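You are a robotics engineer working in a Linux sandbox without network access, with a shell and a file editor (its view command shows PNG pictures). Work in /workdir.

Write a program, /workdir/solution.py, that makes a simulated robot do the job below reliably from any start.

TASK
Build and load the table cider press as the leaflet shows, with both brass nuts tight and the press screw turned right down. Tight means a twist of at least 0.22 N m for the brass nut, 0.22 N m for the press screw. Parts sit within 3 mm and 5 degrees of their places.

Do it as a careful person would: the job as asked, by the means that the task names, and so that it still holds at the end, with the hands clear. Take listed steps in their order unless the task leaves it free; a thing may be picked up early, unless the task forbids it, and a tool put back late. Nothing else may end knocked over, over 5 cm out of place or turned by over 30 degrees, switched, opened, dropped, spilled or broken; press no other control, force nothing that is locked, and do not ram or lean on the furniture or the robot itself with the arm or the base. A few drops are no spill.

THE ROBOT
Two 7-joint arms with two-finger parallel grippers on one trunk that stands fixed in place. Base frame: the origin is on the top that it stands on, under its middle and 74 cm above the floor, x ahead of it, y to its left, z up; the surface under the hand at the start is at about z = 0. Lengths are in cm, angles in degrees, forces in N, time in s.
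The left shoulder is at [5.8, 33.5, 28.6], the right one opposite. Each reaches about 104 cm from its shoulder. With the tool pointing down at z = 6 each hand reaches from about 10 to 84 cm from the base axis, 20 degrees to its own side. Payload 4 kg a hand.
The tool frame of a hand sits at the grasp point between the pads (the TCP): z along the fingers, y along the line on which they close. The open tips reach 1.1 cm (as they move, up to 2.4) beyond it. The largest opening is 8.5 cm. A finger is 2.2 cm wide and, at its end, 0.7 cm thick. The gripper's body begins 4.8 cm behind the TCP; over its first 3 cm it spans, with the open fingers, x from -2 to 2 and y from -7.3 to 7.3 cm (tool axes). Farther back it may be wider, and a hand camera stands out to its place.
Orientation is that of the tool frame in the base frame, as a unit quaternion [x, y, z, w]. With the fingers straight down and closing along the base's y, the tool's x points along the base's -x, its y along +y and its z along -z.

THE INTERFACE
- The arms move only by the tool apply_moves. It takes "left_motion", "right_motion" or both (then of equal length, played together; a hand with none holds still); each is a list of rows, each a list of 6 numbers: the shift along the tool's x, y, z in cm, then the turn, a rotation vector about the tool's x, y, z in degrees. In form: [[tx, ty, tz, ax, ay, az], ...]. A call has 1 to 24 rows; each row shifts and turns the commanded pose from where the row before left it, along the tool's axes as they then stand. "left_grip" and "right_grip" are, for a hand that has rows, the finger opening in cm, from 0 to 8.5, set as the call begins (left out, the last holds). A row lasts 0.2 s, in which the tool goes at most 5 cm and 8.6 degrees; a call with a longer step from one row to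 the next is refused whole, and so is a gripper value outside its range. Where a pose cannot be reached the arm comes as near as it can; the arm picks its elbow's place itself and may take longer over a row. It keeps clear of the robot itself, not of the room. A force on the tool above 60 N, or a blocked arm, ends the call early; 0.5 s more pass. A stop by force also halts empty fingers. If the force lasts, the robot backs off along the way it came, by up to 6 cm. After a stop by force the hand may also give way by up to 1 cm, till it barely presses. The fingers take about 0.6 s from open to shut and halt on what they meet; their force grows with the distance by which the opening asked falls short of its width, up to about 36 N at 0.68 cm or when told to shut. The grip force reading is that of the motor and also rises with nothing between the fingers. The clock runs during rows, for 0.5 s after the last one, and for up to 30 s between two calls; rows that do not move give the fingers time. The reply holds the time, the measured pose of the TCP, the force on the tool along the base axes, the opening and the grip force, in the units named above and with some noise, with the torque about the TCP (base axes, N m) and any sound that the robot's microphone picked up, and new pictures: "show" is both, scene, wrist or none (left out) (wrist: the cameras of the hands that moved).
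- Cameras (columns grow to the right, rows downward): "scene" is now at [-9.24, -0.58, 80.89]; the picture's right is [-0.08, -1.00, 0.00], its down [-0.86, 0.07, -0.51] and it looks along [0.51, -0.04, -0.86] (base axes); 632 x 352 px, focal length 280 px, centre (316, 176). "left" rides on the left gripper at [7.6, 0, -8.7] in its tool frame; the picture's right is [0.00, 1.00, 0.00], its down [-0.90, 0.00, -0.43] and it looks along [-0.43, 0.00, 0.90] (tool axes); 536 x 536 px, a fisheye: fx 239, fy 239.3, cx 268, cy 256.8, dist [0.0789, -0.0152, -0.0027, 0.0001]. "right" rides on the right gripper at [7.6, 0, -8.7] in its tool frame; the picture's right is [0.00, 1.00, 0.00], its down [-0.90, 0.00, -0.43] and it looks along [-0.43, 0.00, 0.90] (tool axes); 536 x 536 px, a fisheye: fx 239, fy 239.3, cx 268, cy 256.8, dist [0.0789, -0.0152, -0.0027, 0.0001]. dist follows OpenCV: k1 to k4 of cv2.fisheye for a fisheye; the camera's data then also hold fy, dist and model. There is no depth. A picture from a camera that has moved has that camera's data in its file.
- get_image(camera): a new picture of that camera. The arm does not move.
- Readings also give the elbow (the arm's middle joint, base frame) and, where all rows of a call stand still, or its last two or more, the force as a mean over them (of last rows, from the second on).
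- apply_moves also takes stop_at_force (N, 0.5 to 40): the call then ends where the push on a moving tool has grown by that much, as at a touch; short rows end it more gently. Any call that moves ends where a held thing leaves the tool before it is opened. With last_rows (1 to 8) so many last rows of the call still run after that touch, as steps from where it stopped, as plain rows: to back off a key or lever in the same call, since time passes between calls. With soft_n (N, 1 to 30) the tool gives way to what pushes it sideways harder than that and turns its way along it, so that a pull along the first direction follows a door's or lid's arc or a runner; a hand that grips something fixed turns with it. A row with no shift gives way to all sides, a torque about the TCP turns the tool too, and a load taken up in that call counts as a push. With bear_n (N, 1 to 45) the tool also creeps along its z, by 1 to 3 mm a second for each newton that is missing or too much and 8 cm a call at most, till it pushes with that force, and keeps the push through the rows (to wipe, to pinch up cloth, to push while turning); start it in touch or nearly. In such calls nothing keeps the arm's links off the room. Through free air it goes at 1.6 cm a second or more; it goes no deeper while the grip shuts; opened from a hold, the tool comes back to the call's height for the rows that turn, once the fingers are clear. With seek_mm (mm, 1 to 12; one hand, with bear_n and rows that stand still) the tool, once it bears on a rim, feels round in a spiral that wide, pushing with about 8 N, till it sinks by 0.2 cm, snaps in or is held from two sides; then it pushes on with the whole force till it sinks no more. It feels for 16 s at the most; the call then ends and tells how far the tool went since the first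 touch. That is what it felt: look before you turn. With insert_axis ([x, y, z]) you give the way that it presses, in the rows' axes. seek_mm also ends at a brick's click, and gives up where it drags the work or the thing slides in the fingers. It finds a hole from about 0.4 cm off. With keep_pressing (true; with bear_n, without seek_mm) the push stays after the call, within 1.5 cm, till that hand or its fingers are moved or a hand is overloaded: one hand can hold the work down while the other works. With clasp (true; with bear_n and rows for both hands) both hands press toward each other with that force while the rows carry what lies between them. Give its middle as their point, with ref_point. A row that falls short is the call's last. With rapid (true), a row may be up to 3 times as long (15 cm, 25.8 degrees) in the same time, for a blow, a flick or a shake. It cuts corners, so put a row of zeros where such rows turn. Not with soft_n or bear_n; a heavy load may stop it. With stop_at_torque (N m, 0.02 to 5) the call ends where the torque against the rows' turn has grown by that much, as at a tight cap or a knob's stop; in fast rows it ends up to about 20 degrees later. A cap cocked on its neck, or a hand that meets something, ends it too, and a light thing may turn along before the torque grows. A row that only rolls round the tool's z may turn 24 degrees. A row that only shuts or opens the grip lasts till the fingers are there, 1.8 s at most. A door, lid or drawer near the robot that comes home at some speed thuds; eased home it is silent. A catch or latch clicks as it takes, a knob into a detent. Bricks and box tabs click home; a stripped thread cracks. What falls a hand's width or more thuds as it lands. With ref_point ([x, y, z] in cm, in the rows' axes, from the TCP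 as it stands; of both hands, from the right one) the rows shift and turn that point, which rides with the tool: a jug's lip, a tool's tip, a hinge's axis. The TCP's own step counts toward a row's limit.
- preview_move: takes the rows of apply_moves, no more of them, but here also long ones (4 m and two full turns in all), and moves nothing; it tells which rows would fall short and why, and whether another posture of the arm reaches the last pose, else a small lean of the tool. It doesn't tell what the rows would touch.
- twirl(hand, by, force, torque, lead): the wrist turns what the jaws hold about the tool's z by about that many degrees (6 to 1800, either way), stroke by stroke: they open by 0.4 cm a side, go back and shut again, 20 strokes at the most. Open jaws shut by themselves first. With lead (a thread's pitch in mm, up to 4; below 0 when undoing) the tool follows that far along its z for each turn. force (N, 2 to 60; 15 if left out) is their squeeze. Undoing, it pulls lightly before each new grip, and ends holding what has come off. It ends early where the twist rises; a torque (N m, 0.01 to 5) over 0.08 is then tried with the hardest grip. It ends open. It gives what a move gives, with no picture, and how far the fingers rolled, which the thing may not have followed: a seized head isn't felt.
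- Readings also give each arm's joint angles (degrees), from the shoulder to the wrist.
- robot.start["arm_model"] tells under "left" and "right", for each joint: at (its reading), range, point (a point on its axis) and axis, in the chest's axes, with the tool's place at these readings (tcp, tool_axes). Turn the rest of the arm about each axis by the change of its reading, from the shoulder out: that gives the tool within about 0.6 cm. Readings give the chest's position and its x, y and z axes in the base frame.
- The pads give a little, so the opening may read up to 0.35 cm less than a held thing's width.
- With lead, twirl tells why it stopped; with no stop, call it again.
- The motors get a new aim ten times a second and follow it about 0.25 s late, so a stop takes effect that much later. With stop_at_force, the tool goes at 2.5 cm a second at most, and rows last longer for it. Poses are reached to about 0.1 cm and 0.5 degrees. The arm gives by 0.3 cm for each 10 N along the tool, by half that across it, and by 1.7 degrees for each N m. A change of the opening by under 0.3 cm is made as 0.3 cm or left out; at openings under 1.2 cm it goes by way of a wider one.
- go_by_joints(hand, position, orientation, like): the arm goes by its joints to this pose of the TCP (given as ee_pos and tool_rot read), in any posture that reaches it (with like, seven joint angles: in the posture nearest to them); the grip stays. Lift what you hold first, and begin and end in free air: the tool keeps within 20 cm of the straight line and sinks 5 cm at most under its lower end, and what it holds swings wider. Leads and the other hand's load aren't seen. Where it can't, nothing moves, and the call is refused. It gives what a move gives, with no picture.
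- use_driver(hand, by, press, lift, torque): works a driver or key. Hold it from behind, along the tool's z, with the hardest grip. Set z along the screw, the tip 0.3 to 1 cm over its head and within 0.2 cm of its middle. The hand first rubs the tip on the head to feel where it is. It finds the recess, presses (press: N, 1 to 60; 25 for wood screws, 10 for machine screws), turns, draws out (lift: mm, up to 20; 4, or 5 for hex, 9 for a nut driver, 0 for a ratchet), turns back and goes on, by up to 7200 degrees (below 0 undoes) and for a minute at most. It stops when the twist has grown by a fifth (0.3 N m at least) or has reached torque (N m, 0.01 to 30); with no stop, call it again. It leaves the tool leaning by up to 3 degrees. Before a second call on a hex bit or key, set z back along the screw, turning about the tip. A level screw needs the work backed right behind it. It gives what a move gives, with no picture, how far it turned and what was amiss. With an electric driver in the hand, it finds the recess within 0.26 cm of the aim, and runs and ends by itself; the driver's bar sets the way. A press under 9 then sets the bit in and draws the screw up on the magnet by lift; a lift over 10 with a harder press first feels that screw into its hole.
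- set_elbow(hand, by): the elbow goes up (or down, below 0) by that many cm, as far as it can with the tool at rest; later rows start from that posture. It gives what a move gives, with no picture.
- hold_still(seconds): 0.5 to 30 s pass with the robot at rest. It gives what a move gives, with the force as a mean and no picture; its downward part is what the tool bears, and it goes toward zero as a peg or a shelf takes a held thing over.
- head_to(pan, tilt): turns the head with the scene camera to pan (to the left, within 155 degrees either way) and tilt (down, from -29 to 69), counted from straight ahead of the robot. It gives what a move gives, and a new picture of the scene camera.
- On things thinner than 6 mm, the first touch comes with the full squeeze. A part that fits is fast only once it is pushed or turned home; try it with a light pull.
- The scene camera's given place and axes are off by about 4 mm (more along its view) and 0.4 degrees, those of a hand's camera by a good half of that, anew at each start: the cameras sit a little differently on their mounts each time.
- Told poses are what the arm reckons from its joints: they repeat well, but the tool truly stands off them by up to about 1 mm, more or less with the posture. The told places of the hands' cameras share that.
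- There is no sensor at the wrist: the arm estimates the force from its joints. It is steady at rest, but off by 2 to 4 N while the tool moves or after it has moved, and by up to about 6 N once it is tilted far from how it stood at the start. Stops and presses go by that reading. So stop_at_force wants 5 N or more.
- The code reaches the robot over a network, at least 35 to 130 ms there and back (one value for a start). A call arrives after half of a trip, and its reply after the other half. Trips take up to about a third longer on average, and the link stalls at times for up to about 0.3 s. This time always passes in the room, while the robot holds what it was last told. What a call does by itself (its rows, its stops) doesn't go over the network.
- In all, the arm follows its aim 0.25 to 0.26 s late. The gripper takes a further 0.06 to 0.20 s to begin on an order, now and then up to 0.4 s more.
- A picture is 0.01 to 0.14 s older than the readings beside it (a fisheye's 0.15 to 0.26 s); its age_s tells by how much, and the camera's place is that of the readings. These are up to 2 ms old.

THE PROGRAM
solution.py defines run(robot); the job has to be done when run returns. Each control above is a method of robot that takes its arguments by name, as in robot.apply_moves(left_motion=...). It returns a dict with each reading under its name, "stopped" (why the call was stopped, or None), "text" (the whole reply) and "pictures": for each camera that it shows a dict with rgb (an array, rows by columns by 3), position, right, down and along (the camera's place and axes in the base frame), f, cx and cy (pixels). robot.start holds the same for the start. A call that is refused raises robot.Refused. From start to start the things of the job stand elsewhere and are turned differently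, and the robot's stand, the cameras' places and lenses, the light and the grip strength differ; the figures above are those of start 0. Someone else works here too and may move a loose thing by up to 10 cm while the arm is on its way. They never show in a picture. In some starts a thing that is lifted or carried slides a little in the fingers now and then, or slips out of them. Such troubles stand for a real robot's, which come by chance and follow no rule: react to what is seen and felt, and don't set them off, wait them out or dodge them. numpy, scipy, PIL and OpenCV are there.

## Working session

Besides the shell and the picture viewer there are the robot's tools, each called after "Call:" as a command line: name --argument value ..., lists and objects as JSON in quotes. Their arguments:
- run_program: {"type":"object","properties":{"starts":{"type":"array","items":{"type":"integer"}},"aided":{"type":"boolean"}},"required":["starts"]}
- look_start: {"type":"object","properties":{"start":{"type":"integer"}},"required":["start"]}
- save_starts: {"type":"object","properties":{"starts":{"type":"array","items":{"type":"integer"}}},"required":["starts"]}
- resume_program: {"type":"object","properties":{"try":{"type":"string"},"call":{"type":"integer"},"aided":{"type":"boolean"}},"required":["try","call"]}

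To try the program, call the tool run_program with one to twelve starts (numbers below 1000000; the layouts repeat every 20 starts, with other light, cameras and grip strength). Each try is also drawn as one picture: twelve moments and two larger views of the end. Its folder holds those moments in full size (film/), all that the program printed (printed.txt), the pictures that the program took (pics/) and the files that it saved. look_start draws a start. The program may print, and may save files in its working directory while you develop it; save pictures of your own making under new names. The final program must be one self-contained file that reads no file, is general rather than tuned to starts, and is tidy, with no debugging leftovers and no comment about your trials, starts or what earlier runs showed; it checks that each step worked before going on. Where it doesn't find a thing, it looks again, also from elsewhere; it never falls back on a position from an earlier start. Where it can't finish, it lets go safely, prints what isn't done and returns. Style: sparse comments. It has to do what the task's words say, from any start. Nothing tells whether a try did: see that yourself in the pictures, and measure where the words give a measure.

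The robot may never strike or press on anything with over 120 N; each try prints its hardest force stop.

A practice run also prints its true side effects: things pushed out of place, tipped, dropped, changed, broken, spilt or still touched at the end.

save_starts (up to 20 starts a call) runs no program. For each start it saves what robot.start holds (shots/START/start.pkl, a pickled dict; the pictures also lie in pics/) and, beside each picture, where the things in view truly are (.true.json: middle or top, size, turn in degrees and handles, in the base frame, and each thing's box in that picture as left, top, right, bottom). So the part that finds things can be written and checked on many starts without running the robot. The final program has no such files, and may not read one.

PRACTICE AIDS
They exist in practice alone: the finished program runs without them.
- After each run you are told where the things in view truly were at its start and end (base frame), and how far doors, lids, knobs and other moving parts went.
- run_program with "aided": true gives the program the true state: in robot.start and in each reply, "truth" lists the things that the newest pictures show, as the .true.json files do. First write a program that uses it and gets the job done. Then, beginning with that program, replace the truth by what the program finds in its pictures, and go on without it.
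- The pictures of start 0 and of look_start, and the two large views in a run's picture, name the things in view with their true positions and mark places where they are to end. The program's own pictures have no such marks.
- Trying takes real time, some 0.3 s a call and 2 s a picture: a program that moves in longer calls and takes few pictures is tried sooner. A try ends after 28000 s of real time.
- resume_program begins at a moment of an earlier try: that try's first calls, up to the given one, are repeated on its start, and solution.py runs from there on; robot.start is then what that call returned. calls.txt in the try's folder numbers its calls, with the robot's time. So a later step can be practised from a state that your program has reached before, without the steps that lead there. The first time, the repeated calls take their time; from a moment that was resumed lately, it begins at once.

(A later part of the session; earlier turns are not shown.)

Call:
run_program --starts '[36,37,38,39,41,44,45,47]' --aided true

```text
start 36: the program ran to its end; ended at 1806 s after 665 calls; force stops 0; side effects: none; picture: runs/015_start36/film.png
truly, at the start (base frame, cm): slotted foot ring middle [57.3, -27.6, 2.3], turned 135.0 degrees; press stave middle [33.3, 14.7, 6.2], turned -148.0 degrees; press stave middle [31.0, 5.2, 6.2], turned -131.0 degrees; press stave middle [23.7, 23.1, 6.2], turned -53.0 degrees; press stave middle [12.2, 19.6, 6.2], turned -164.0 degrees; press stave middle [16.1, 23.5, 6.2], turned -135.0 degrees; press stave middle [7.6, 12.1, 6.2], turned -59.0 degrees; press stave middle [21.9, -2.1, 6.2], turned -17.0 degrees; press stave middle [20.6, 13.7, 6.2], turned -99.0 degrees; press stave middle [13.4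, 13.5, 6.2], turned -135.0 degrees; press stave middle [16.4, 17.1, 6.2], turned -81.0 degrees; top hoop middle [79.2, -26.1, 2.2], turned 135.0 degrees; apple pulp bag middle [68.5, -13.3, 5.2], turned 135.0 degrees; pressing plate middle [67.0, -45.6, 3.2], turned 141.0 degrees; cross beam middle [54.8, 3.9, 2.2], turned 135.0 degrees; washer middle [25.1, 33.6, 2.2], turned 135.0 degrees
truly, at the end (base frame, cm): slotted foot ring middle [42.8, -8.3, 4.7], turned 171.0 degrees; press stave middle [49.3, -9.3, 8.6], turned 171.0 degrees; press stave middle [39.8, -14.1, 8.6], turned -117.0 degrees; press stave middle [43.9, -14.8, 8.6], turned 99.0 degrees; press stave middle [41.7, -1.7, 8.6], turned -81.0 degrees; press stave middle [38.1, -3.6, 8.6], turned 135.0 degrees; press stave middle [45.8, -2.4, 8.6], turned -117.0 degrees; press stave middle [36.3, -7.2, 8.6], turned 171.0 degrees; press stave middle [48.7, -5.2, 8.6], turned -153.0 degrees; press stave middle [36.9, -11.3, 8.6], turned -153.0 degrees; press stave middle [47.5, -12.9, 8.6], turned -45.0 degrees; top hoop middle [42.9, -8.2, 13.0], turned 168.0 degrees; apple pulp bag middle [42.9, -8.2, 8.1], turned 149.0 degrees; pressing plate middle [42.9, -8.1, 12.1], turned -172.0 degrees; cross beam middle [42.7, -8.2, 17.8], turned 135.0 degrees; washer middle [50.6, -16.0, 19.0], turned 84.0 degrees
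Trying again: the stave is not where it was
Trying again: the stave is not where it was
Trying again: the stave is not where it was
Trying again: the stave is not where it was
Trying again: the stave is not where it was
Trying again: the stave is not where it was
Trying again: the stave is not where it was
Trying again: the stave is not where it was
Trying again: the stave is not where it was
Trying again: the stave is not where it was
Trying again: the stave is not where it was
Trying again: the stave is not where it was
Trying again: the stave is not where it was
Trying again: the stave is not where it was
Trying again: the stave is not where it was

start 37: the program ran to its end; ended at 281 s after 155 calls; force stops 0; side effects: none; picture: runs/015_start37/film.png
truly, at the start (base frame, cm): slotted foot ring middle [56.7, -29.7, 2.3], turned -114.0 degrees; press stave middle [36.3, 29.0, 6.2], turned -40.0 degrees; press stave middle [35.8, 8.2, 6.2], turned -46.0 degrees; press stave middle [14.8, 16.0, 6.2], turned -114.0 degrees; press stave middle [11.4, 23.5, 6.2], turned 144.0 degrees; press stave middle [13.7, 8.2, 6.2], turned -12.0 degrees; press stave middle [41.3, 22.8, 6.2], turned -89.0 degrees; press stave middle [25.6, 10.2, 6.2], turned -97.0 degrees; press stave middle [17.0, 9.9, 6.2], turned -135.0 degrees; press stave middle [9.5, 12.2, 6.2], turned -105.0 degrees; press stave middle [30.2, 33.0, 6.2], turned -145.0 degrees; top hoop middle [86.7, -27.9, 2.0], turned 44.0 degrees; apple pulp bag middle [68.5, -13.3, 5.2], turned 135.0 degrees; pressing plate middle [72.2, -45.0, 3.2], turned 158.0 degrees; cross beam middle [54.8, 3.9, 2.2], turned 135.0 degrees; washer middle [25.1, 33.6, 2.2], turned 135.0 degrees
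truly, at the end (base frame, cm): slotted foot ring middle [42.8, -8.1, 4.7], turned -80.0 degrees; press stave middle [36.3, 29.0, 6.2], turned -40.0 degrees; press stave middle [35.8, 8.2, 6.2], turned -46.0 degrees; press stave middle [14.8, 16.0, 6.2], turned -114.0 degrees; press stave middle [11.4, 23.5, 6.2], turned 144.0 degrees; press stave middle [13.7, 8.2, 6.2], turned -12.0 degrees; press stave middle [41.3, 22.8, 6.2], turned -89.0 degrees; press stave middle [25.6, 10.2, 6.2], turned -97.0 degrees; press stave middle [17.0, 9.9, 6.2], turned -135.0 degrees; press stave middle [9.5, 12.2, 6.2], turned -105.0 degrees; press stave middle [30.2, 33.0, 6.2], turned -145.0 degrees; top hoop middle [86.7, -27.9, 2.0], turned 44.0 degrees; apple pulp bag middle [68.5, -13.3, 5.2], turned 135.0 degrees; pressing plate middle [72.2, -45.0, 3.2], turned 158.0 degrees; cross beam middle [54.8, 3.9, 2.2], turned 135.0 degrees; washer middle [25.1, 33.6, 2.2], turned 135.0 degrees
Trying again: the stave is not where it was
Trying again: the stave is not where it was
Trying again: the stave is not where it was
Trying again: the stave is not where it was
Trying again: the stave is not where it was
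Trying again: the stave is not where it was
Trying again: the stave is not where it was
Trying again: the stave is not where it was
Trying again: the stave is not where it was
Stopping: the stave is not where it was
Not done: stave, 0 of 10 in place
Not done: top hoop, 0 of 1 in place
Not done: pulp bag, 0 of 1 in place
Not done: pressing plate, 0 of 1 in place
Not done: beam, 0 of 1 in place
Not done: washer, 0 of 2 in place
Not done: brass nut, 0 of 2 in place
Not done: press screw, 0 of 1 in place

start 38: the program ran to its end; ended at 1868 s after 675 calls; force stops 0; side effects: none; picture: runs/015_start38/film.png
truly, at the start (base frame, cm): slotted foot ring middle [60.8, -24.0, 2.3], turned 135.0 degrees; press stave middle [14.1, 26.1, 1.7], turned -33.0 degrees; press stave middle [36.8, 34.8, 6.2], turned 13.0 degrees; press stave middle [33.6, 25.8, 6.2], turned 141.0 degrees; press stave middle [29.1, 24.2, 6.2], turned 26.0 degrees; press stave middle [18.8, 21.1, 6.2], turned -144.0 degrees; press stave middle [34.4, 21.4, 6.2], turned -38.0 degrees; press stave middle [50.3, 21.9, 6.2], turned -65.0 degrees; press stave middle [20.5, 13.4, 6.2], turned -135.0 degrees; press stave middle [20.9, 17.3, 6.2], turned 89.0 degrees; press stave middle [12.7, 16.1, 6.2], turned 27.0 degrees; top hoop middle [86.3, -26.9, 2.2], turned 14.0 degrees; apple pulp bag middle [75.2, -10.2, 5.2], turned -41.0 degrees; pressing plate middle [73.1, -42.5, 3.2], turned -132.0 degrees; cross beam middle [58.3, 7.4, 2.2], turned 135.0 degrees; washer middle [28.6, 37.1, 2.2], turned 135.0 degrees
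truly, at the end (base frame, cm): slotted foot ring middle [46.7, -4.4, 4.7], turned 169.0 degrees; press stave middle [40.2, -3.2, 8.6], turned -11.0 degrees; press stave middle [53.2, -5.6, 8.6], turned -11.0 degrees; press stave middle [42.2, 0.4, 8.6], turned 133.0 degrees; press stave middle [51.2, -9.2, 8.6], turned -47.0 degrees; press stave middle [52.7, -1.6, 8.6], turned -155.0 degrees; press stave middle [43.5, -10.3, 8.6], turned -119.0 degrees; press stave middle [47.5, -10.9, 8.6], turned -83.0 degrees; press stave middle [40.7, -7.2, 8.6], turned -155.0 degrees; press stave middle [49.9, 1.4, 8.6], turned 61.0 degrees; press stave middle [45.9, 2.2, 8.6], turned 97.0 degrees; top hoop middle [46.5, -4.4, 13.0], turned 17.0 degrees; apple pulp bag middle [46.9, -4.3, 8.1], turned -27.0 degrees; pressing plate middle [46.7, -4.3, 12.1], turned -86.0 degrees; cross beam middle [46.9, -4.4, 17.8], turned 133.0 degrees; washer middle [54.3, -12.3, 19.0], turned 90.0 degrees
Trying again: the stave is not where it was
Trying again: the stave is not where it was
Trying again: the stave is not where it was
Trying again: the stave is not where it was
Trying again: the stave is not where it was
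Trying again: the stave is not where it was
Trying again: the stave is not where it was
Trying again: the stave is not where it was
Trying again: the stave is not where it was
Trying again: the stave is not where it was
Trying again: the stave is not where it was
Trying again: the stave is not where it was
Trying again: the stave is not where it was
Trying again: the stave is not where it was

start 39: the program ran to its end; ended at 565 s after 279 calls; force stops 0; side effects: none; picture: runs/015_start39/film.png
truly, at the start (base frame, cm): slotted foot ring middle [64.4, -20.5, 2.3], turned 135.0 degrees; press stave middle [13.5, 7.3, 0.5], turned 50.0 degrees; press stave middle [27.2, -5.4, 0.5], turned 3.0 degrees; press stave middle [22.8, 24.3, 6.2], turned 74.0 degrees; press stave middle [17.4, 19.1, 6.2], turned 24.0 degrees; press stave middle [31.6, 27.4, 6.2], turned -124.0 degrees; press stave middle [29.5, 17.3, 6.2], turned -165.0 degrees; press stave middle [29.1, 8.4, 6.2], turned -148.0 degrees; press stave middle [27.1, 31.1, 6.2], turned 172.0 degrees; press stave middle [19.3, 29.2, 6.2], turned -74.0 degrees; press stave middle [34.2, 35.2, 6.2], turned 136.0 degrees; top hoop middle [91.8, -24.6, 2.2], turned -11.0 degrees; apple pulp bag middle [75.5, -6.2, 5.2], turned 135.0 degrees; pressing plate middle [72.7, -35.8, 3.2], turned -35.0 degrees; cross beam middle [55.4, 20.5, 2.2], turned 121.0 degrees; washer middle [32.2, 40.7, 2.2], turned 135.0 degrees
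truly, at the end (base frame, cm): slotted foot ring middle [49.9, -1.0, 4.7], turned 172.0 degrees; press stave middle [13.5, 7.3, 0.5], turned 50.0 degrees; press stave middle [52.7, 4.9, 8.6], turned 64.0 degrees; press stave middle [22.8, 24.3, 6.2], turned 74.0 degrees; press stave middle [45.2, 3.5, 8.6], turned -44.0 degrees; press stave middle [31.6, 27.4, 6.2], turned -124.0 degrees; press stave middle [29.5, 17.3, 6.2], turned -165.0 degrees; press stave middle [29.1, 8.4, 6.2], turned -148.0 degrees; press stave middle [54.6, -5.6, 8.6], turned 137.0 degrees; press stave middle [19.3, 29.2, 6.2], turned -74.0 degrees; press stave middle [34.2, 35.2, 6.2], turned 136.0 degrees; top hoop middle [91.8, -24.6, 2.2], turned -11.0 degrees; apple pulp bag middle [75.5, -6.2, 5.2], turned 135.0 degrees; pressing plate middle [72.7, -35.8, 3.2], turned -35.0 degrees; cross beam middle [55.4, 20.5, 2.2], turned 121.0 degrees; washer middle [32.2, 40.7, 2.2], turned 135.0 degrees
Trying again: the stave is not where it was
Trying again: the stave is not where it was
Trying again: the stave is not where it was
Trying again: the stave is not where it was
Trying again: the stave is not where it was
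Trying again: the stave is not where it was
Trying again: the stave is not where it was
Trying again: the stave is not where it was
Trying again: the stave is not where it was
Trying again: the stave is not where it was
Trying again: the stave is not where it was
Trying again: the stave is not where it was
Trying again: the stave is not where it was
Trying again: the stave is not where it was
Trying again: the stave is not where it was
Stopping: the stave is not where it was
Not done: stave, 3 of 10 in place
Not done: top hoop, 0 of 1 in place
Not done: pulp bag, 0 of 1 in place
Not done: pressing plate, 0 of 1 in place
Not done: beam, 0 of 1 in place
Not done: washer, 0 of 2 in place
Not done: brass nut, 0 of 2 in place
Not done: press screw, 0 of 1 in place

start 41: the program ran to its end; ended at 487 s after 265 calls; force stops 0; side effects: none; picture: runs/015_start41/film.png
truly, at the start (base frame, cm): slotted foot ring middle [62.5, -27.3, 2.3], turned -46.0 degrees; press stave middle [43.8, 28.6, 6.2], turned 37.0 degrees; press stave middle [39.7, 40.5, 6.2], turned -54.0 degrees; press stave middle [26.7, 18.6, 6.2], turned -26.0 degrees; press stave middle [26.8, 26.9, 6.2], turned -135.0 degrees; press stave middle [32.7, 29.6, 6.2], turned 129.0 degrees; press stave middle [39.3, 18.9, 6.2], turned -58.0 degrees; press stave middle [48.2, 29.1, 6.2], turned -73.0 degrees; press stave middle [19.3, 29.2, 6.2], turned -110.0 degrees; press stave middle [21.7, 23.6, 6.2], turned -25.0 degrees; press stave middle [25.8, 24.8, 6.2], turned 44.0 degrees; top hoop middle [89.3, -17.5, 2.2], turned -134.0 degrees; apple pulp bag middle [76.9, -4.7, 5.2], turned 32.0 degrees; pressing plate middle [77.2, -36.1, 3.2], turned -27.0 degrees;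 cross beam middle [61.9, 11.0, 2.2], turned 135.0 degrees; washer middle [32.2, 40.7, 2.2], turned 135.0 degrees
truly, at the end (base frame, cm): slotted foot ring middle [49.8, -1.0, 4.7], turned -8.0 degrees; press stave middle [43.8, 28.6, 6.2], turned 37.0 degrees; press stave middle [39.7, 40.5, 6.2], turned -54.0 degrees; press stave middle [26.7, 18.6, 6.2], turned -26.0 degrees; press stave middle [26.8, 26.9, 6.2], turned -135.0 degrees; press stave middle [32.7, 29.6, 6.2], turned 129.0 degrees; press stave middle [39.3, 18.9, 6.2], turned -58.0 degrees; press stave middle [48.2, 29.1, 6.2], turned -73.0 degrees; press stave middle [54.5, -5.6, 8.6], turned -45.0 degrees; press stave middle [45.1, 3.6, 8.6], turned -44.0 degrees; press stave middle [25.8, 24.8, 6.2], turned 44.0 degrees; top hoop middle [89.3, -17.5, 2.2], turned -134.0 degrees; apple pulp bag middle [76.9, -4.7, 5.2], turned 33.0 degrees; pressing plate middle [77.2, -36.1, 3.2], turned -26.0 degrees; cross beam middle [61.9, 11.0, 2.2], turned 135.0 degrees; washer middle [32.2, 40.7, 2.2], turned 135.0 degrees
Trying again: the stave is not where it was
Trying again: the stave is not where it was
Trying again: the stave is not where it was
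Trying again: the stave is not where it was
Trying again: the stave is not where it was
Trying again: the stave is not where it was
Trying again: the stave is not where it was
Trying again: the stave is not where it was
Trying again: the stave is not where it was
Trying again: the stave is not where it was
Trying again: the stave is not where it was
Trying again: the stave is not where it was
Trying again: the stave is not where it was
Trying again: the stave is not where it was
Trying again: the stave is not where it was
Trying again: the stave is not where it was
Stopping: the stave is not where it was
Not done: stave, 2 of 10 in place
Not done: top hoop, 0 of 1 in place
Not done: pulp bag, 0 of 1 in place
Not done: pressing plate, 0 of 1 in place
Not done: beam, 0 of 1 in place
Not done: washer, 0 of 2 in place
Not done: brass nut, 0 of 2 in place
Not done: press screw, 0 of 1 in place

start 44: the program ran to its end; ended at 556 s after 292 calls; force stops 0; side effects: none; picture: runs/015_start44/film.png
truly, at the start (base frame, cm): slotted foot ring middle [57.3, -27.6, 2.3], turned 135.0 degrees; press stave middle [37.2, 24.2, 6.2], turned -136.0 degrees; press stave middle [7.8, 11.2, 6.2], turned 174.0 degrees; press stave middle [14.4, 7.3, 6.2], turned -150.0 degrees; press stave middle [25.9, 21.2, 6.2], turned 3.0 degrees; press stave middle [16.8, 15.0, 6.2], turned -36.0 degrees; press stave middle [15.2, -6.3, 0.5], turned -47.0 degrees; press stave middle [31.1, 34.2, 6.2], turned -133.0 degrees; press stave middle [17.0, 9.9, 6.2], turned -135.0 degrees; press stave middle [12.9, 22.1, 6.2], turned 24.0 degrees; press stave middle [9.8, 17.1, 6.2], turned -135.0 degrees; top hoop middle [82.3, -28.3, 2.2], turned 134.0 degrees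; apple pulp bag middle [69.2, -12.1, 5.2], turned -40.0 degrees; pressing plate middle [71.3, -47.6, 3.0], turned 13.0 degrees; cross beam middle [54.8, 3.9, 2.2], turned 135.0 degrees; washer middle [25.1, 33.6, 2.2], turned 135.0 degrees
truly, at the end (base frame, cm): slotted foot ring middle [42.7, -8.1, 4.7], turned 170.0 degrees; press stave middle [37.2, 24.2, 6.2], turned -136.0 degrees; press stave middle [7.8, 11.2, 6.2], turned 174.0 degrees; press stave middle [47.3, -12.9, 8.6], turned -47.0 degrees; press stave middle [25.9, 21.2, 6.2], turned 3.0 degrees; press stave middle [16.8, 15.0, 6.2], turned -36.0 degrees; press stave middle [45.9, -2.3, 8.6], turned 62.0 degrees; press stave middle [31.1, 34.2, 6.2], turned -133.0 degrees; press stave middle [38.1, -3.4, 8.6], turned 134.0 degrees; press stave middle [12.9, 22.1, 6.2], turned 24.0 degrees; press stave middle [9.8, 17.1, 6.2], turned -135.0 degrees; top hoop middle [82.3, -28.3, 2.2], turned 134.0 degrees; apple pulp bag middle [69.2, -12.1, 5.2], turned -40.0 degrees; pressing plate middle [71.3, -47.6, 3.0], turned 13.0 degrees; cross beam middle [54.8, 3.9, 2.2], turned 135.0 degrees; washer middle [25.1, 33.6, 2.2], turned 135.0 degrees
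Trying again: the foot ring slipped out
Trying again: the stave is not where it was
Trying again: the stave is not where it was
Trying again: the stave is not where it was
Trying again: the stave is not where it was
Trying again: the stave is not where it was
Trying again: the stave is not where it was
Trying again: the stave is not where it was
Trying again: the stave is not where it was
Trying again: the stave is not where it was
Trying again: the stave is not where it was
Trying again: the stave is not where it was
Trying again: the stave is not where it was
Trying again: the stave is not where it was
Trying again: the stave is not where it was
Stopping: the stave is not where it was
Not done: stave, 3 of 10 in place
Not done: top hoop, 0 of 1 in place
Not done: pulp bag, 0 of 1 in place
Not done: pressing plate, 0 of 1 in place
Not done: beam, 0 of 1 in place
Not done: washer, 0 of 2 in place
Not done: brass nut, 0 of 2 in place
Not done: press screw, 0 of 1 in place

start 45: the program ran to its end; ended at 1933 s after 686 calls; force stops 0; side effects: none; picture: runs/015_start45/film.png
truly, at the start (base frame, cm): slotted foot ring middle [53.2, -30.8, 2.3], turned -127.0 degrees; press stave middle [25.5, -2.5, 6.2], turned -42.0 degrees; press stave middle [33.7, 5.9, 6.2], turned -46.0 degrees; press stave middle [11.9, 10.6, 6.2], turned 35.0 degrees; press stave middle [13.5, 18.6, 6.2], turned 130.0 degrees; press stave middle [27.3, 26.3, 6.2], turned -115.0 degrees; press stave middle [21.7, -0.8, 6.2], turned 64.0 degrees; press stave middle [8.1, -0.8, 1.5], turned -50.0 degrees; press stave middle [4.7, 17.0, 6.2], turned 26.0 degrees; press stave middle [17.3, 15.8, 6.2], turned 126.0 degrees; press stave middle [34.1, 26.9,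 6.2], turned 84.0 degrees; top hoop middle [79.2, -26.2, 2.2], turned 135.0 degrees; apple pulp bag middle [68.4, -13.3, 5.2], turned 135.0 degrees; pressing plate middle [69.2, -44.5, 3.2], turned 112.0 degrees; cross beam middle [52.5, 7.4, 2.2], turned 127.0 degrees; washer middle [25.1, 33.6, 2.2], turned 135.0 degrees
truly, at the end (base frame, cm): slotted foot ring middle [42.6, -8.2, 4.7], turned -118.0 degrees; press stave middle [36.1, -7.0, 8.6], turned -10.0 degrees; press stave middle [48.5, -5.2, 8.6], turned 26.0 degrees; press stave middle [38.0, -3.4, 8.6], turned -46.0 degrees; press stave middle [41.7, -1.6, 8.6], turned 98.0 degrees; press stave middle [36.7, -11.0, 8.6], turned -154.0 degrees; press stave middle [39.5, -14.0, 8.6], turned 62.0 degrees; press stave middle [49.1, -9.4, 8.6], turned 170.0 degrees; press stave middle [43.5, -14.7, 8.6], turned -82.0 degrees; press stave middle [47.2, -12.9, 8.6], turned 134.0 degrees; press stave middle [45.7, -2.3, 8.6], turned 62.0 degrees; top hoop middle [42.6, -8.2, 13.0], turned 176.0 degrees; apple pulp bag middle [42.7, -8.2, 8.1], turned 151.0 degrees; pressing plate middle [42.6, -8.2, 12.1], turned 153.0 degrees; cross beam middle [42.6, -8.1, 17.8], turned 135.0 degrees; washer middle [50.4, -15.9, 19.0], turned 74.0 degrees
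Trying again: the stave is not where it was
Trying again: the stave is not where it was
Trying again: the stave is not where it was
Trying again: the stave is not where it was
Trying again: the stave is not where it was
Trying again: the stave is not where it was
Trying again: the stave is not where it was
Trying again: the stave is not where it was
Trying again: the stave is not where it was
Trying again: the stave is not where it was
Trying again: the stave is not where it was
Trying again: the stave is not where it was
Trying again: the stave is not where it was
Trying again: the stave is not where it was
Trying again: the stave is not where it was
Trying again: the stave is not where it was

start 47: the program ran to its end; ended at 119 s after 47 calls; force stops 0; side effects: none; picture: runs/015_start47/film.png
truly, at the start (base frame, cm): slotted foot ring middle [57.3, -27.6, 2.3], turned 135.0 degrees; press stave middle [18.2, 32.0, 6.2], turned -15.0 degrees; press stave middle [28.1, 2.6, 6.2], turned 47.0 degrees; press stave middle [9.1, 14.1, 6.2], turned 54.0 degrees; press stave middle [15.5, 17.6, 6.2], turned -149.0 degrees; press stave middle [22.3, 23.3, 6.2], turned -15.0 degrees; press stave middle [18.2, -11.6, 0.5], turned -29.0 degrees; press stave middle [31.2, 19.3, 6.2], turned 39.0 degrees; press stave middle [20.6, 12.9, 6.2], turned 37.0 degrees; press stave middle [18.3, 25.2, 6.2], turned -140.0 degrees; press stave middle [27.7, 26.7, 6.2], turned 110.0 degrees; top hoop middle [86.1, -27.2, 2.0], turned -31.0 degrees; apple pulp bag middle [68.4, -13.3, 5.2], turned 135.0 degrees; pressing plate middle [73.3, -45.7, 3.0], turned -73.0 degrees; cross beam middle [54.8, 3.9, 2.2], turned 135.0 degrees; washer middle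 [25.1, 33.6, 2.2], turned 135.0 degrees
truly, at the end (base frame, cm): slotted foot ring middle [65.5, -31.4, 2.3], turned 135.0 degrees; press stave middle [18.2, 32.0, 6.2], turned -15.0 degrees; press stave middle [28.1, 2.6, 6.2], turned 47.0 degrees; press stave middle [9.1, 14.1, 6.2], turned 54.0 degrees; press stave middle [15.5, 17.6, 6.2], turned -149.0 degrees; press stave middle [22.3, 23.3, 6.2], turned -15.0 degrees; press stave middle [18.2, -11.6, 0.5], turned -29.0 degrees; press stave middle [31.2, 19.3, 6.2], turned 39.0 degrees; press stave middle [20.6, 12.9, 6.2], turned 37.0 degrees; press stave middle [18.3, 25.2, 6.2], turned -140.0 degrees; press stave middle [27.7, 26.7, 6.2], turned 110.0 degrees; top hoop middle [86.1, -27.2, 2.0], turned -31.0 degrees; apple pulp bag middle [68.4, -13.3, 5.2], turned 135.0 degrees; pressing plate middle [73.3, -45.7, 3.0], turned -73.0 degrees; cross beam middle [54.8, 3.9, 2.2], turned 135.0 degrees; washer middle [25.1, 33.6, 2.2], turned 135.0 degrees
Traceback (most recent call last):
  File "solution.py", line 1728, in run
    job.build()
    ~~~~~~~~~^^
  File "solution.py", line 1289, in build
    self.insist(self.bring, step)
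    ~~~~~~~~~~~^^^^^^^^^^^^^^^^^^
  File "solution.py", line 1297, in insist
    return action(*what)
  File "solution.py", line 1696, in new
    r = old(self, *a, **k)
  File "solution.py", line 1451, in bring
    seat = self.pick(step, plan)
  File "solution.py", line 1696, in new
    r = old(self, *a, **k)
  File "solution.py", line 1488, in pick
    self.world.ghosts += [(thing.shape, thing.middle)] * (thing.trust < SURE)
                         ~~~~~~~~~~~~~~~~~~~~~~~~~~~~~~^~~~~~~~~~~~~~~~~~~~~~
TypeError: can't multiply sequence by non-int of type 'numpy.bool'
```

```bash
cd /workdir; sed -n 1,40p /tmp/mon.txt; tail -14 /tmp/mon.txt; pkill -f "seq 1 200"; head -120 runs/015_start37/log.txt | cut -c1-260
```

```text
00:13:42
Mem:            3984         329        3403          13         474        3655
%CPU   RSS CMD
 0.2 13468 /process_api --firecracker-init --addr 0.0.0.0:2024 --max-ws-buffer-size 32768 --block-local-connections --lo
 0.0  5044 bash /dev/fd/3
 0.0  3988 ps -eo pcpu,rss,cmd --sort=-rss
00:14:42
Mem:            3984         331        3406          13         469        3653
%CPU   RSS CMD
 0.2 13480 /process_api --firecracker-init --addr 0.0.0.0:2024 --max-ws-buffer-size 32768 --block-local-connections --lo
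 0.0  5044 bash /dev/fd/3
 0.0  3980 ps -eo pcpu,rss,cmd --sort=-rss
00:15:42
Mem:            3984         316        3596          13         295        3668
%CPU   RSS CMD
 0.2 13480 /process_api --firecracker-init --addr 0.0.0.0:2024 --max-ws-buffer-size 32768 --block-local-connections --lo
 0.0  5044 bash /dev/fd/3
 0.0  3972 ps -eo pcpu,rss,cmd --sort=-rss
00:16:42
Mem:            3984         776        3085          13         346        3208
%CPU   RSS CMD
00:17:42
Mem:            3984        1402        2428          13         377        2582
%CPU   RSS CMD
00:18:42
Mem:            3984        1779        2036          13         392        2205
%CPU   RSS CMD
01:18:43
Mem:            3984         320        3713          13         149        3664
%CPU   RSS CMD
 0.2 14456 /process_api --firecracker-init --addr 0.0.0.0:2024 --max-ws-buffer-size 32768 --block-local-connections --lo
 0.0  5044 bash /dev/fd/3
01:19:43
Mem:            3984         303        3740          13         128        3680
%CPU   RSS CMD
 0.2 14456 /process_api --firecracker-init --addr 0.0.0.0:2024 --max-ws-buffer-size 32768 --block-local-connections --lo
 0.0  5044 bash /dev/fd/3
[4 11]    call set_elbow {'by': 20} [44.64 -9.11 30.  ] F [0.5, 0.3, 1.0] T [-0.11, -0.03, 0.17] o 8.53 j7 116.4  ['right hand out of reach, approached as far as the arm can: row 1']
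[14 36]    call set_elbow {'by': 20} [41.46 -6.68 30.02] F [-1.2, -0.3, -0.1] T [-0.07, -0.08, 0.05] o 8.53 j7 -9.5  ['left hand out of reach, approached as far as the arm can: row 1']
[17 43]    call set_elbow {'by': 20} [44.67 -7.69 30.01] F [-0.4, -0.9, -0.2] T [-0.05, -0.03, 0.03] o 8.53 j7 112.6  ['left hand out of reach, approached as far as the arm can: row 1']
[26 60]    call set_elbow {'by': 20} [ 5.48 16.05 29.22] F [0.3, -1.0, -0.3] T [0.05, -0.05, 0.18] o 8.53 j7 -75.6  ['left hand out of reach, approached as far as the arm can: row 1']
[34 74]    call set_elbow {'by': 20} [ 47.19 -25.76  29.05] F [1.4, 0.6, 0.9] T [-0.11, 0.21, 0.21] o 8.53 j7 -0.3  ['right hand out of reach, approached as far as the arm can: row 1']
[41 84] SURVEY [array([ 0.09, -0.01, -0.15, -0.24, -0.1 , -0.05]), array([ 0.04,  0.02, -0.28, -0.09,  0.03,  0.01])] missing ['screw holder'] 
      base [42.8 -8.1 11.2] 0.73  
      mat [46.3 -4.5  0.6] 1.00  
      foot ring [ 56.6 -29.7   2.3] 0.80  
      top hoop [ 86.6 -28.    1.9] 0.75 7 
      pulp bag [ 68.5 -13.3   5.2] 0.69  
      pressing plate [ 72.1 -45.    3.1] 0.70  
      beam [54.8  3.9  2.2] 0.93  
      rack [23.8 15.9  2.2] 0.58  
      rack [17.4  9.5  2.2] 0.52  
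      stave [ 9.6 12.2  6.2] 0.60  
      stave [35.8  8.2  6.2] 0.74  
      stave [13.8  8.2  6.2] 0.62  
      stave [14.9 15.9  6.2] 0.60  
      stave [30.2 33.   6.2] 0.64  
      stave [11.5 23.4  6.2] 0.58  
      stave [17.   9.9  6.2] 0.62  
      stave [36.3 29.   6.2] 0.65  
      stave [41.4 22.8  6.2] 0.65  
      stave [25.7 10.2  6.2] 0.60  
      brass nut [28.7 23.5  2.1] 0.79  
      brass nut [33.8 19.4  2.1] 0.72  
      washer [20.8 29.3  2.2] 0.53  
      washer [25.1 33.7  2.2] 0.59  
      press screw [39.3 16.   5.8] 0.49 
[41 84] BRING foot ring
[41 84]  plan right 1.67 [ 56.6  -29.71   2.27] w 2.39 tilt 0.0 0.0 to [42.79 -8.12  4.67] 
[43 101]  confirm [ 0.05 -0.06  0.  ] [(' ring', 0.89)] err [-0.06 -0.08 -0.03] lean 0.0/0
[43 101]  plan right 1.58 [ 56.64 -29.78   2.27] w 2.39 tilt 0.0 0.0 to [42.79 -8.12  4.67] 
[45 106]  confirm [-0.    0.01  0.  ] [(' ring', 0.88)] err [-0.06 -0.07 -0.03] lean 0.0/0
[49 112]  picked 2.41
[51 119]  sight hold [-0.  0. -0.] [0. 0. 0.] seat [-0.02  0.02  0.  ] [0.89, 0.81, 0.26, 0.27, 0.19, 0.74] err [-0.02  0.03 -0.03] lean 0.1/0
[54 122]  sight hold [-0.  0. -0.] [-0.  0.  0.] seat [-0.    0.03  0.  ] [0.89, 0.79, 0.32, 0.24, 0.22, 0.73] err [-0.09  0.01  0.05] lean 0.2/0
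[57 126]  release at [-0.07 -0.01  0.57] F [-0.3, -0.4, -0.2]
[60 130]  seated [ 0.02 -0.03  0.  ] [(' ring', 0.9)] err [-0.01 -0.01 -0.03] lean 0.0/0
[60 130] BRING stave
[60 130]  plan right 8.32 [35.8   8.21  6.2 ] w 3 tilt 0.0 0.0 to [ 47.55 -12.76   8.6 ] 
[62 133] PRINT Trying again: the stave is not where it was [('stave', None), ('stave', None), ('stave', None)]
[70 144] REVIEW (array([35.8 ,  8.21]), 22) missing ['screw holder'] top hoop [ 86.6 -28.    1.9] 0.75 7; pulp bag [ 68.5 -13.3   5.2] 0.69 ; pressing plate [ 72.1 -45.    3.1] 0.70 ; beam [54.8  3.9  2.2] 0.93 ; stave [ 9.6 12.2  6.2] 0.60 ; stave [13.8  8.2 
[70 144] BRING stave
[70 144]  plan right 8.71 [25.62 10.28  6.2 ] w 3 tilt 0.0 0.0 to [ 47.48 -12.8    8.6 ] 
[72 148] PRINT Trying again: the stave is not where it was [('stave', None), ('stave', None), ('stave', None)]
[80 160] REVIEW (array([25.62, 10.28]), 22) missing ['screw holder'] top hoop [ 86.6 -28.    1.9] 0.75 7; pulp bag [ 68.5 -13.3   5.2] 0.69 ; pressing plate [ 72.1 -45.    3.1] 0.70 ; beam [54.8  3.9  2.2] 0.93 ; stave [ 9.6 12.3  6.2] 0.60 ; stave [13.7  8.3 
[80 160] BRING stave
[80 160]  plan right 8.58 [41.33 22.73  6.2 ] w 3 tilt 0.0 0.0 to [ 47.56 -12.93   8.6 ] 
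[82 164] PRINT Trying again: the stave is not where it was [('stave', None), ('stave', None), ('stave', None)]
[91 180] REVIEW (array([41.33, 22.73]), 22) missing ['screw holder'] top hoop [ 86.6 -28.    1.9] 0.75 7; pulp bag [ 68.5 -13.3   5.2] 0.69 ; pressing plate [ 72.1 -45.    3.1] 0.70 ; beam [54.8  3.8  2.2] 0.93 ; stave [ 9.6 12.3  6.2] 0.60 ; stave [13.7  8.3 
[91 180] BRING stave
[91 180]  plan left 8.25 [35.76  8.27  6.2 ] w 3 tilt 0.0 0.0 to [38.05 -3.63  8.6 ] 
[93 184] PRINT Trying again: the stave is not where it was [('stave', None), ('stave', None), ('stave', None)]
[101 195] REVIEW (array([35.76,  8.27]), 22) missing ['screw holder'] top hoop [ 86.6 -28.    1.9] 0.75 7; pulp bag [ 68.5 -13.3   5.2] 0.69 ; pressing plate [ 72.1 -45.    3.1] 0.70 ; beam [54.9  3.9  2.2] 0.93 ; stave [ 9.6 12.3  6.2] 0.60 ; stave [13.7  8.3
[101 195] BRING stave
[101 195]  plan left 8.4 [36.39 29.09  6.2 ] w 3 tilt 0.0 0.0 to [38.13 -3.59  8.6 ] 
[103 199] PRINT Trying again: the stave is not where it was [('stave', None), ('stave', 0.2), ('stave', None)]
[111 210] REVIEW (array([36.39, 29.09]), 22) missing ['screw holder'] top hoop [ 86.6 -28.    1.9] 0.75 7; pulp bag [ 68.5 -13.3   5.2] 0.69 ; pressing plate [ 72.1 -45.    3.1] 0.70 ; beam [54.9  3.9  2.2] 0.93 ; stave [ 9.6 12.3  6.2] 0.60 ; stave [13.7  8.3
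[111 210] BRING stave
[111 210]  plan left 8.38 [25.73 10.09  6.2 ] w 3 tilt 0.0 0.0 to [38.13 -3.59  8.6 ] 
[113 214] PRINT Trying again: the stave is not where it was [('stave', None), ('stave', None), ('stave', None)]
[121 224] REVIEW (array([25.73, 10.09]), 22) missing ['screw holder'] top hoop [ 86.6 -28.    1.9] 0.75 7; pulp bag [ 68.5 -13.3   5.2] 0.69 ; pressing plate [ 72.1 -45.    3.1] 0.70 ; beam [54.9  3.9  2.2] 0.93 ; stave [ 9.5 12.1  6.2] 0.60 ; stave [13.7  8.1
[121 224] BRING stave
[121 224]  plan left 8.48 [41.29 22.78  6.2 ] w 3 tilt 0.0 0.0 to [38.21 -3.53  8.6 ] 
[123 228] PRINT Trying again: the stave is not where it was [('stave', None), ('stave', None), ('stave', None)]
[131 238] REVIEW (array([41.29, 22.78]), 22) missing ['screw holder'] top hoop [ 86.6 -28.    1.9] 0.75 7; pulp bag [ 68.5 -13.3   5.2] 0.69 ; pressing plate [ 72.1 -45.    3.1] 0.70 ; beam [54.9  3.9  2.2] 0.93 ; stave [ 9.5 12.1  6.2] 0.60 ; stave [13.7  8.1
[131 238] BRING stave
[131 238]  plan left 8.62 [17.    9.79  6.2 ] w 3 tilt 0.0 0.0 to [38.21 -3.53  8.6 ] 
[133 242] PRINT Trying again: the stave is not where it was [('stave', None), ('stave', None), ('stave', None)]
[141 253] REVIEW (array([17.  ,  9.79]), 22) missing ['screw holder'] top hoop [ 86.6 -28.    1.9] 0.75 7; pulp bag [ 68.5 -13.3   5.2] 0.69 ; pressing plate [ 72.1 -45.    3.1] 0.70 ; beam [54.9  3.9  2.2] 0.93 ; stave [ 9.6 12.2  6.2] 0.60 ; stave [13.8  8.2
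[141 253] BRING stave
[141 253]  plan left 9.12 [30.23 32.97  6.2 ] w 3 tilt 0.0 0.0 to [38.21 -3.53  8.6 ] 
[143 260] PRINT Trying again: the stave is not where it was [('stave', None), ('stave', None), ('stave', None)]
[151 271] REVIEW (array([30.23, 32.97]), 22) missing ['screw holder'] top hoop [ 86.6 -28.    1.9] 0.75 7; pulp bag [ 68.5 -13.3   5.2] 0.69 ; pressing plate [ 72.1 -45.    3.1] 0.70 ; beam [54.9  3.9  2.2] 0.93 ; stave [ 9.6 12.1  6.2] 0.60 ; stave [13.8  8.2
[151 271] BRING stave
[151 271]  plan left 8.68 [17.01  9.88  6.2 ] w 3 tilt 0.0 0.0 to [38.21 -3.53  8.6 ] 
[153 276]    call set_elbow {'by': 20} [11.93  5.1  20.44] F [-0.6, -1.8, 0.3] T [0.05, -0.14, 0.16] o 8.53 j7 -131.0  ['left hand out of reach, approached as far as the arm can: row 1']
[154 277] PRINT Stopping: the stave is not where it was [('stave', None), ('stave', None), ('stave', None)]
[155 281] PRINT Not done: stave, 0 of 10 in place [('stave', None), ('stave', None), ('stave', None)]
[155 281] PRINT Not done: top hoop, 0 of 1 in place [('stave', None), ('stave', None), ('stave', None)]
[155 281] PRINT Not done: pulp bag, 0 of 1 in place [('stave', None), ('stave', None), ('stave', None)]
[155 281] PRINT Not done: pressing plate, 0 of 1 in place [('stave', None), ('stave', None), ('stave', None)]
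[155 281] PRINT Not done: beam, 0 of 1 in place [('stave', None), ('stave', None), ('stave', None)]
[155 281] PRINT Not done: washer, 0 of 2 in place [('stave', None), ('stave', None), ('stave', None)]
[155 281] PRINT Not done: brass nut, 0 of 2 in place [('stave', None), ('stave', None), ('stave', None)]
[155 281] PRINT Not done: press screw, 0 of 1 in place [('stave', None), ('stave', None), ('stave', None)]
[155 281] END real 472.64 pics 67
```

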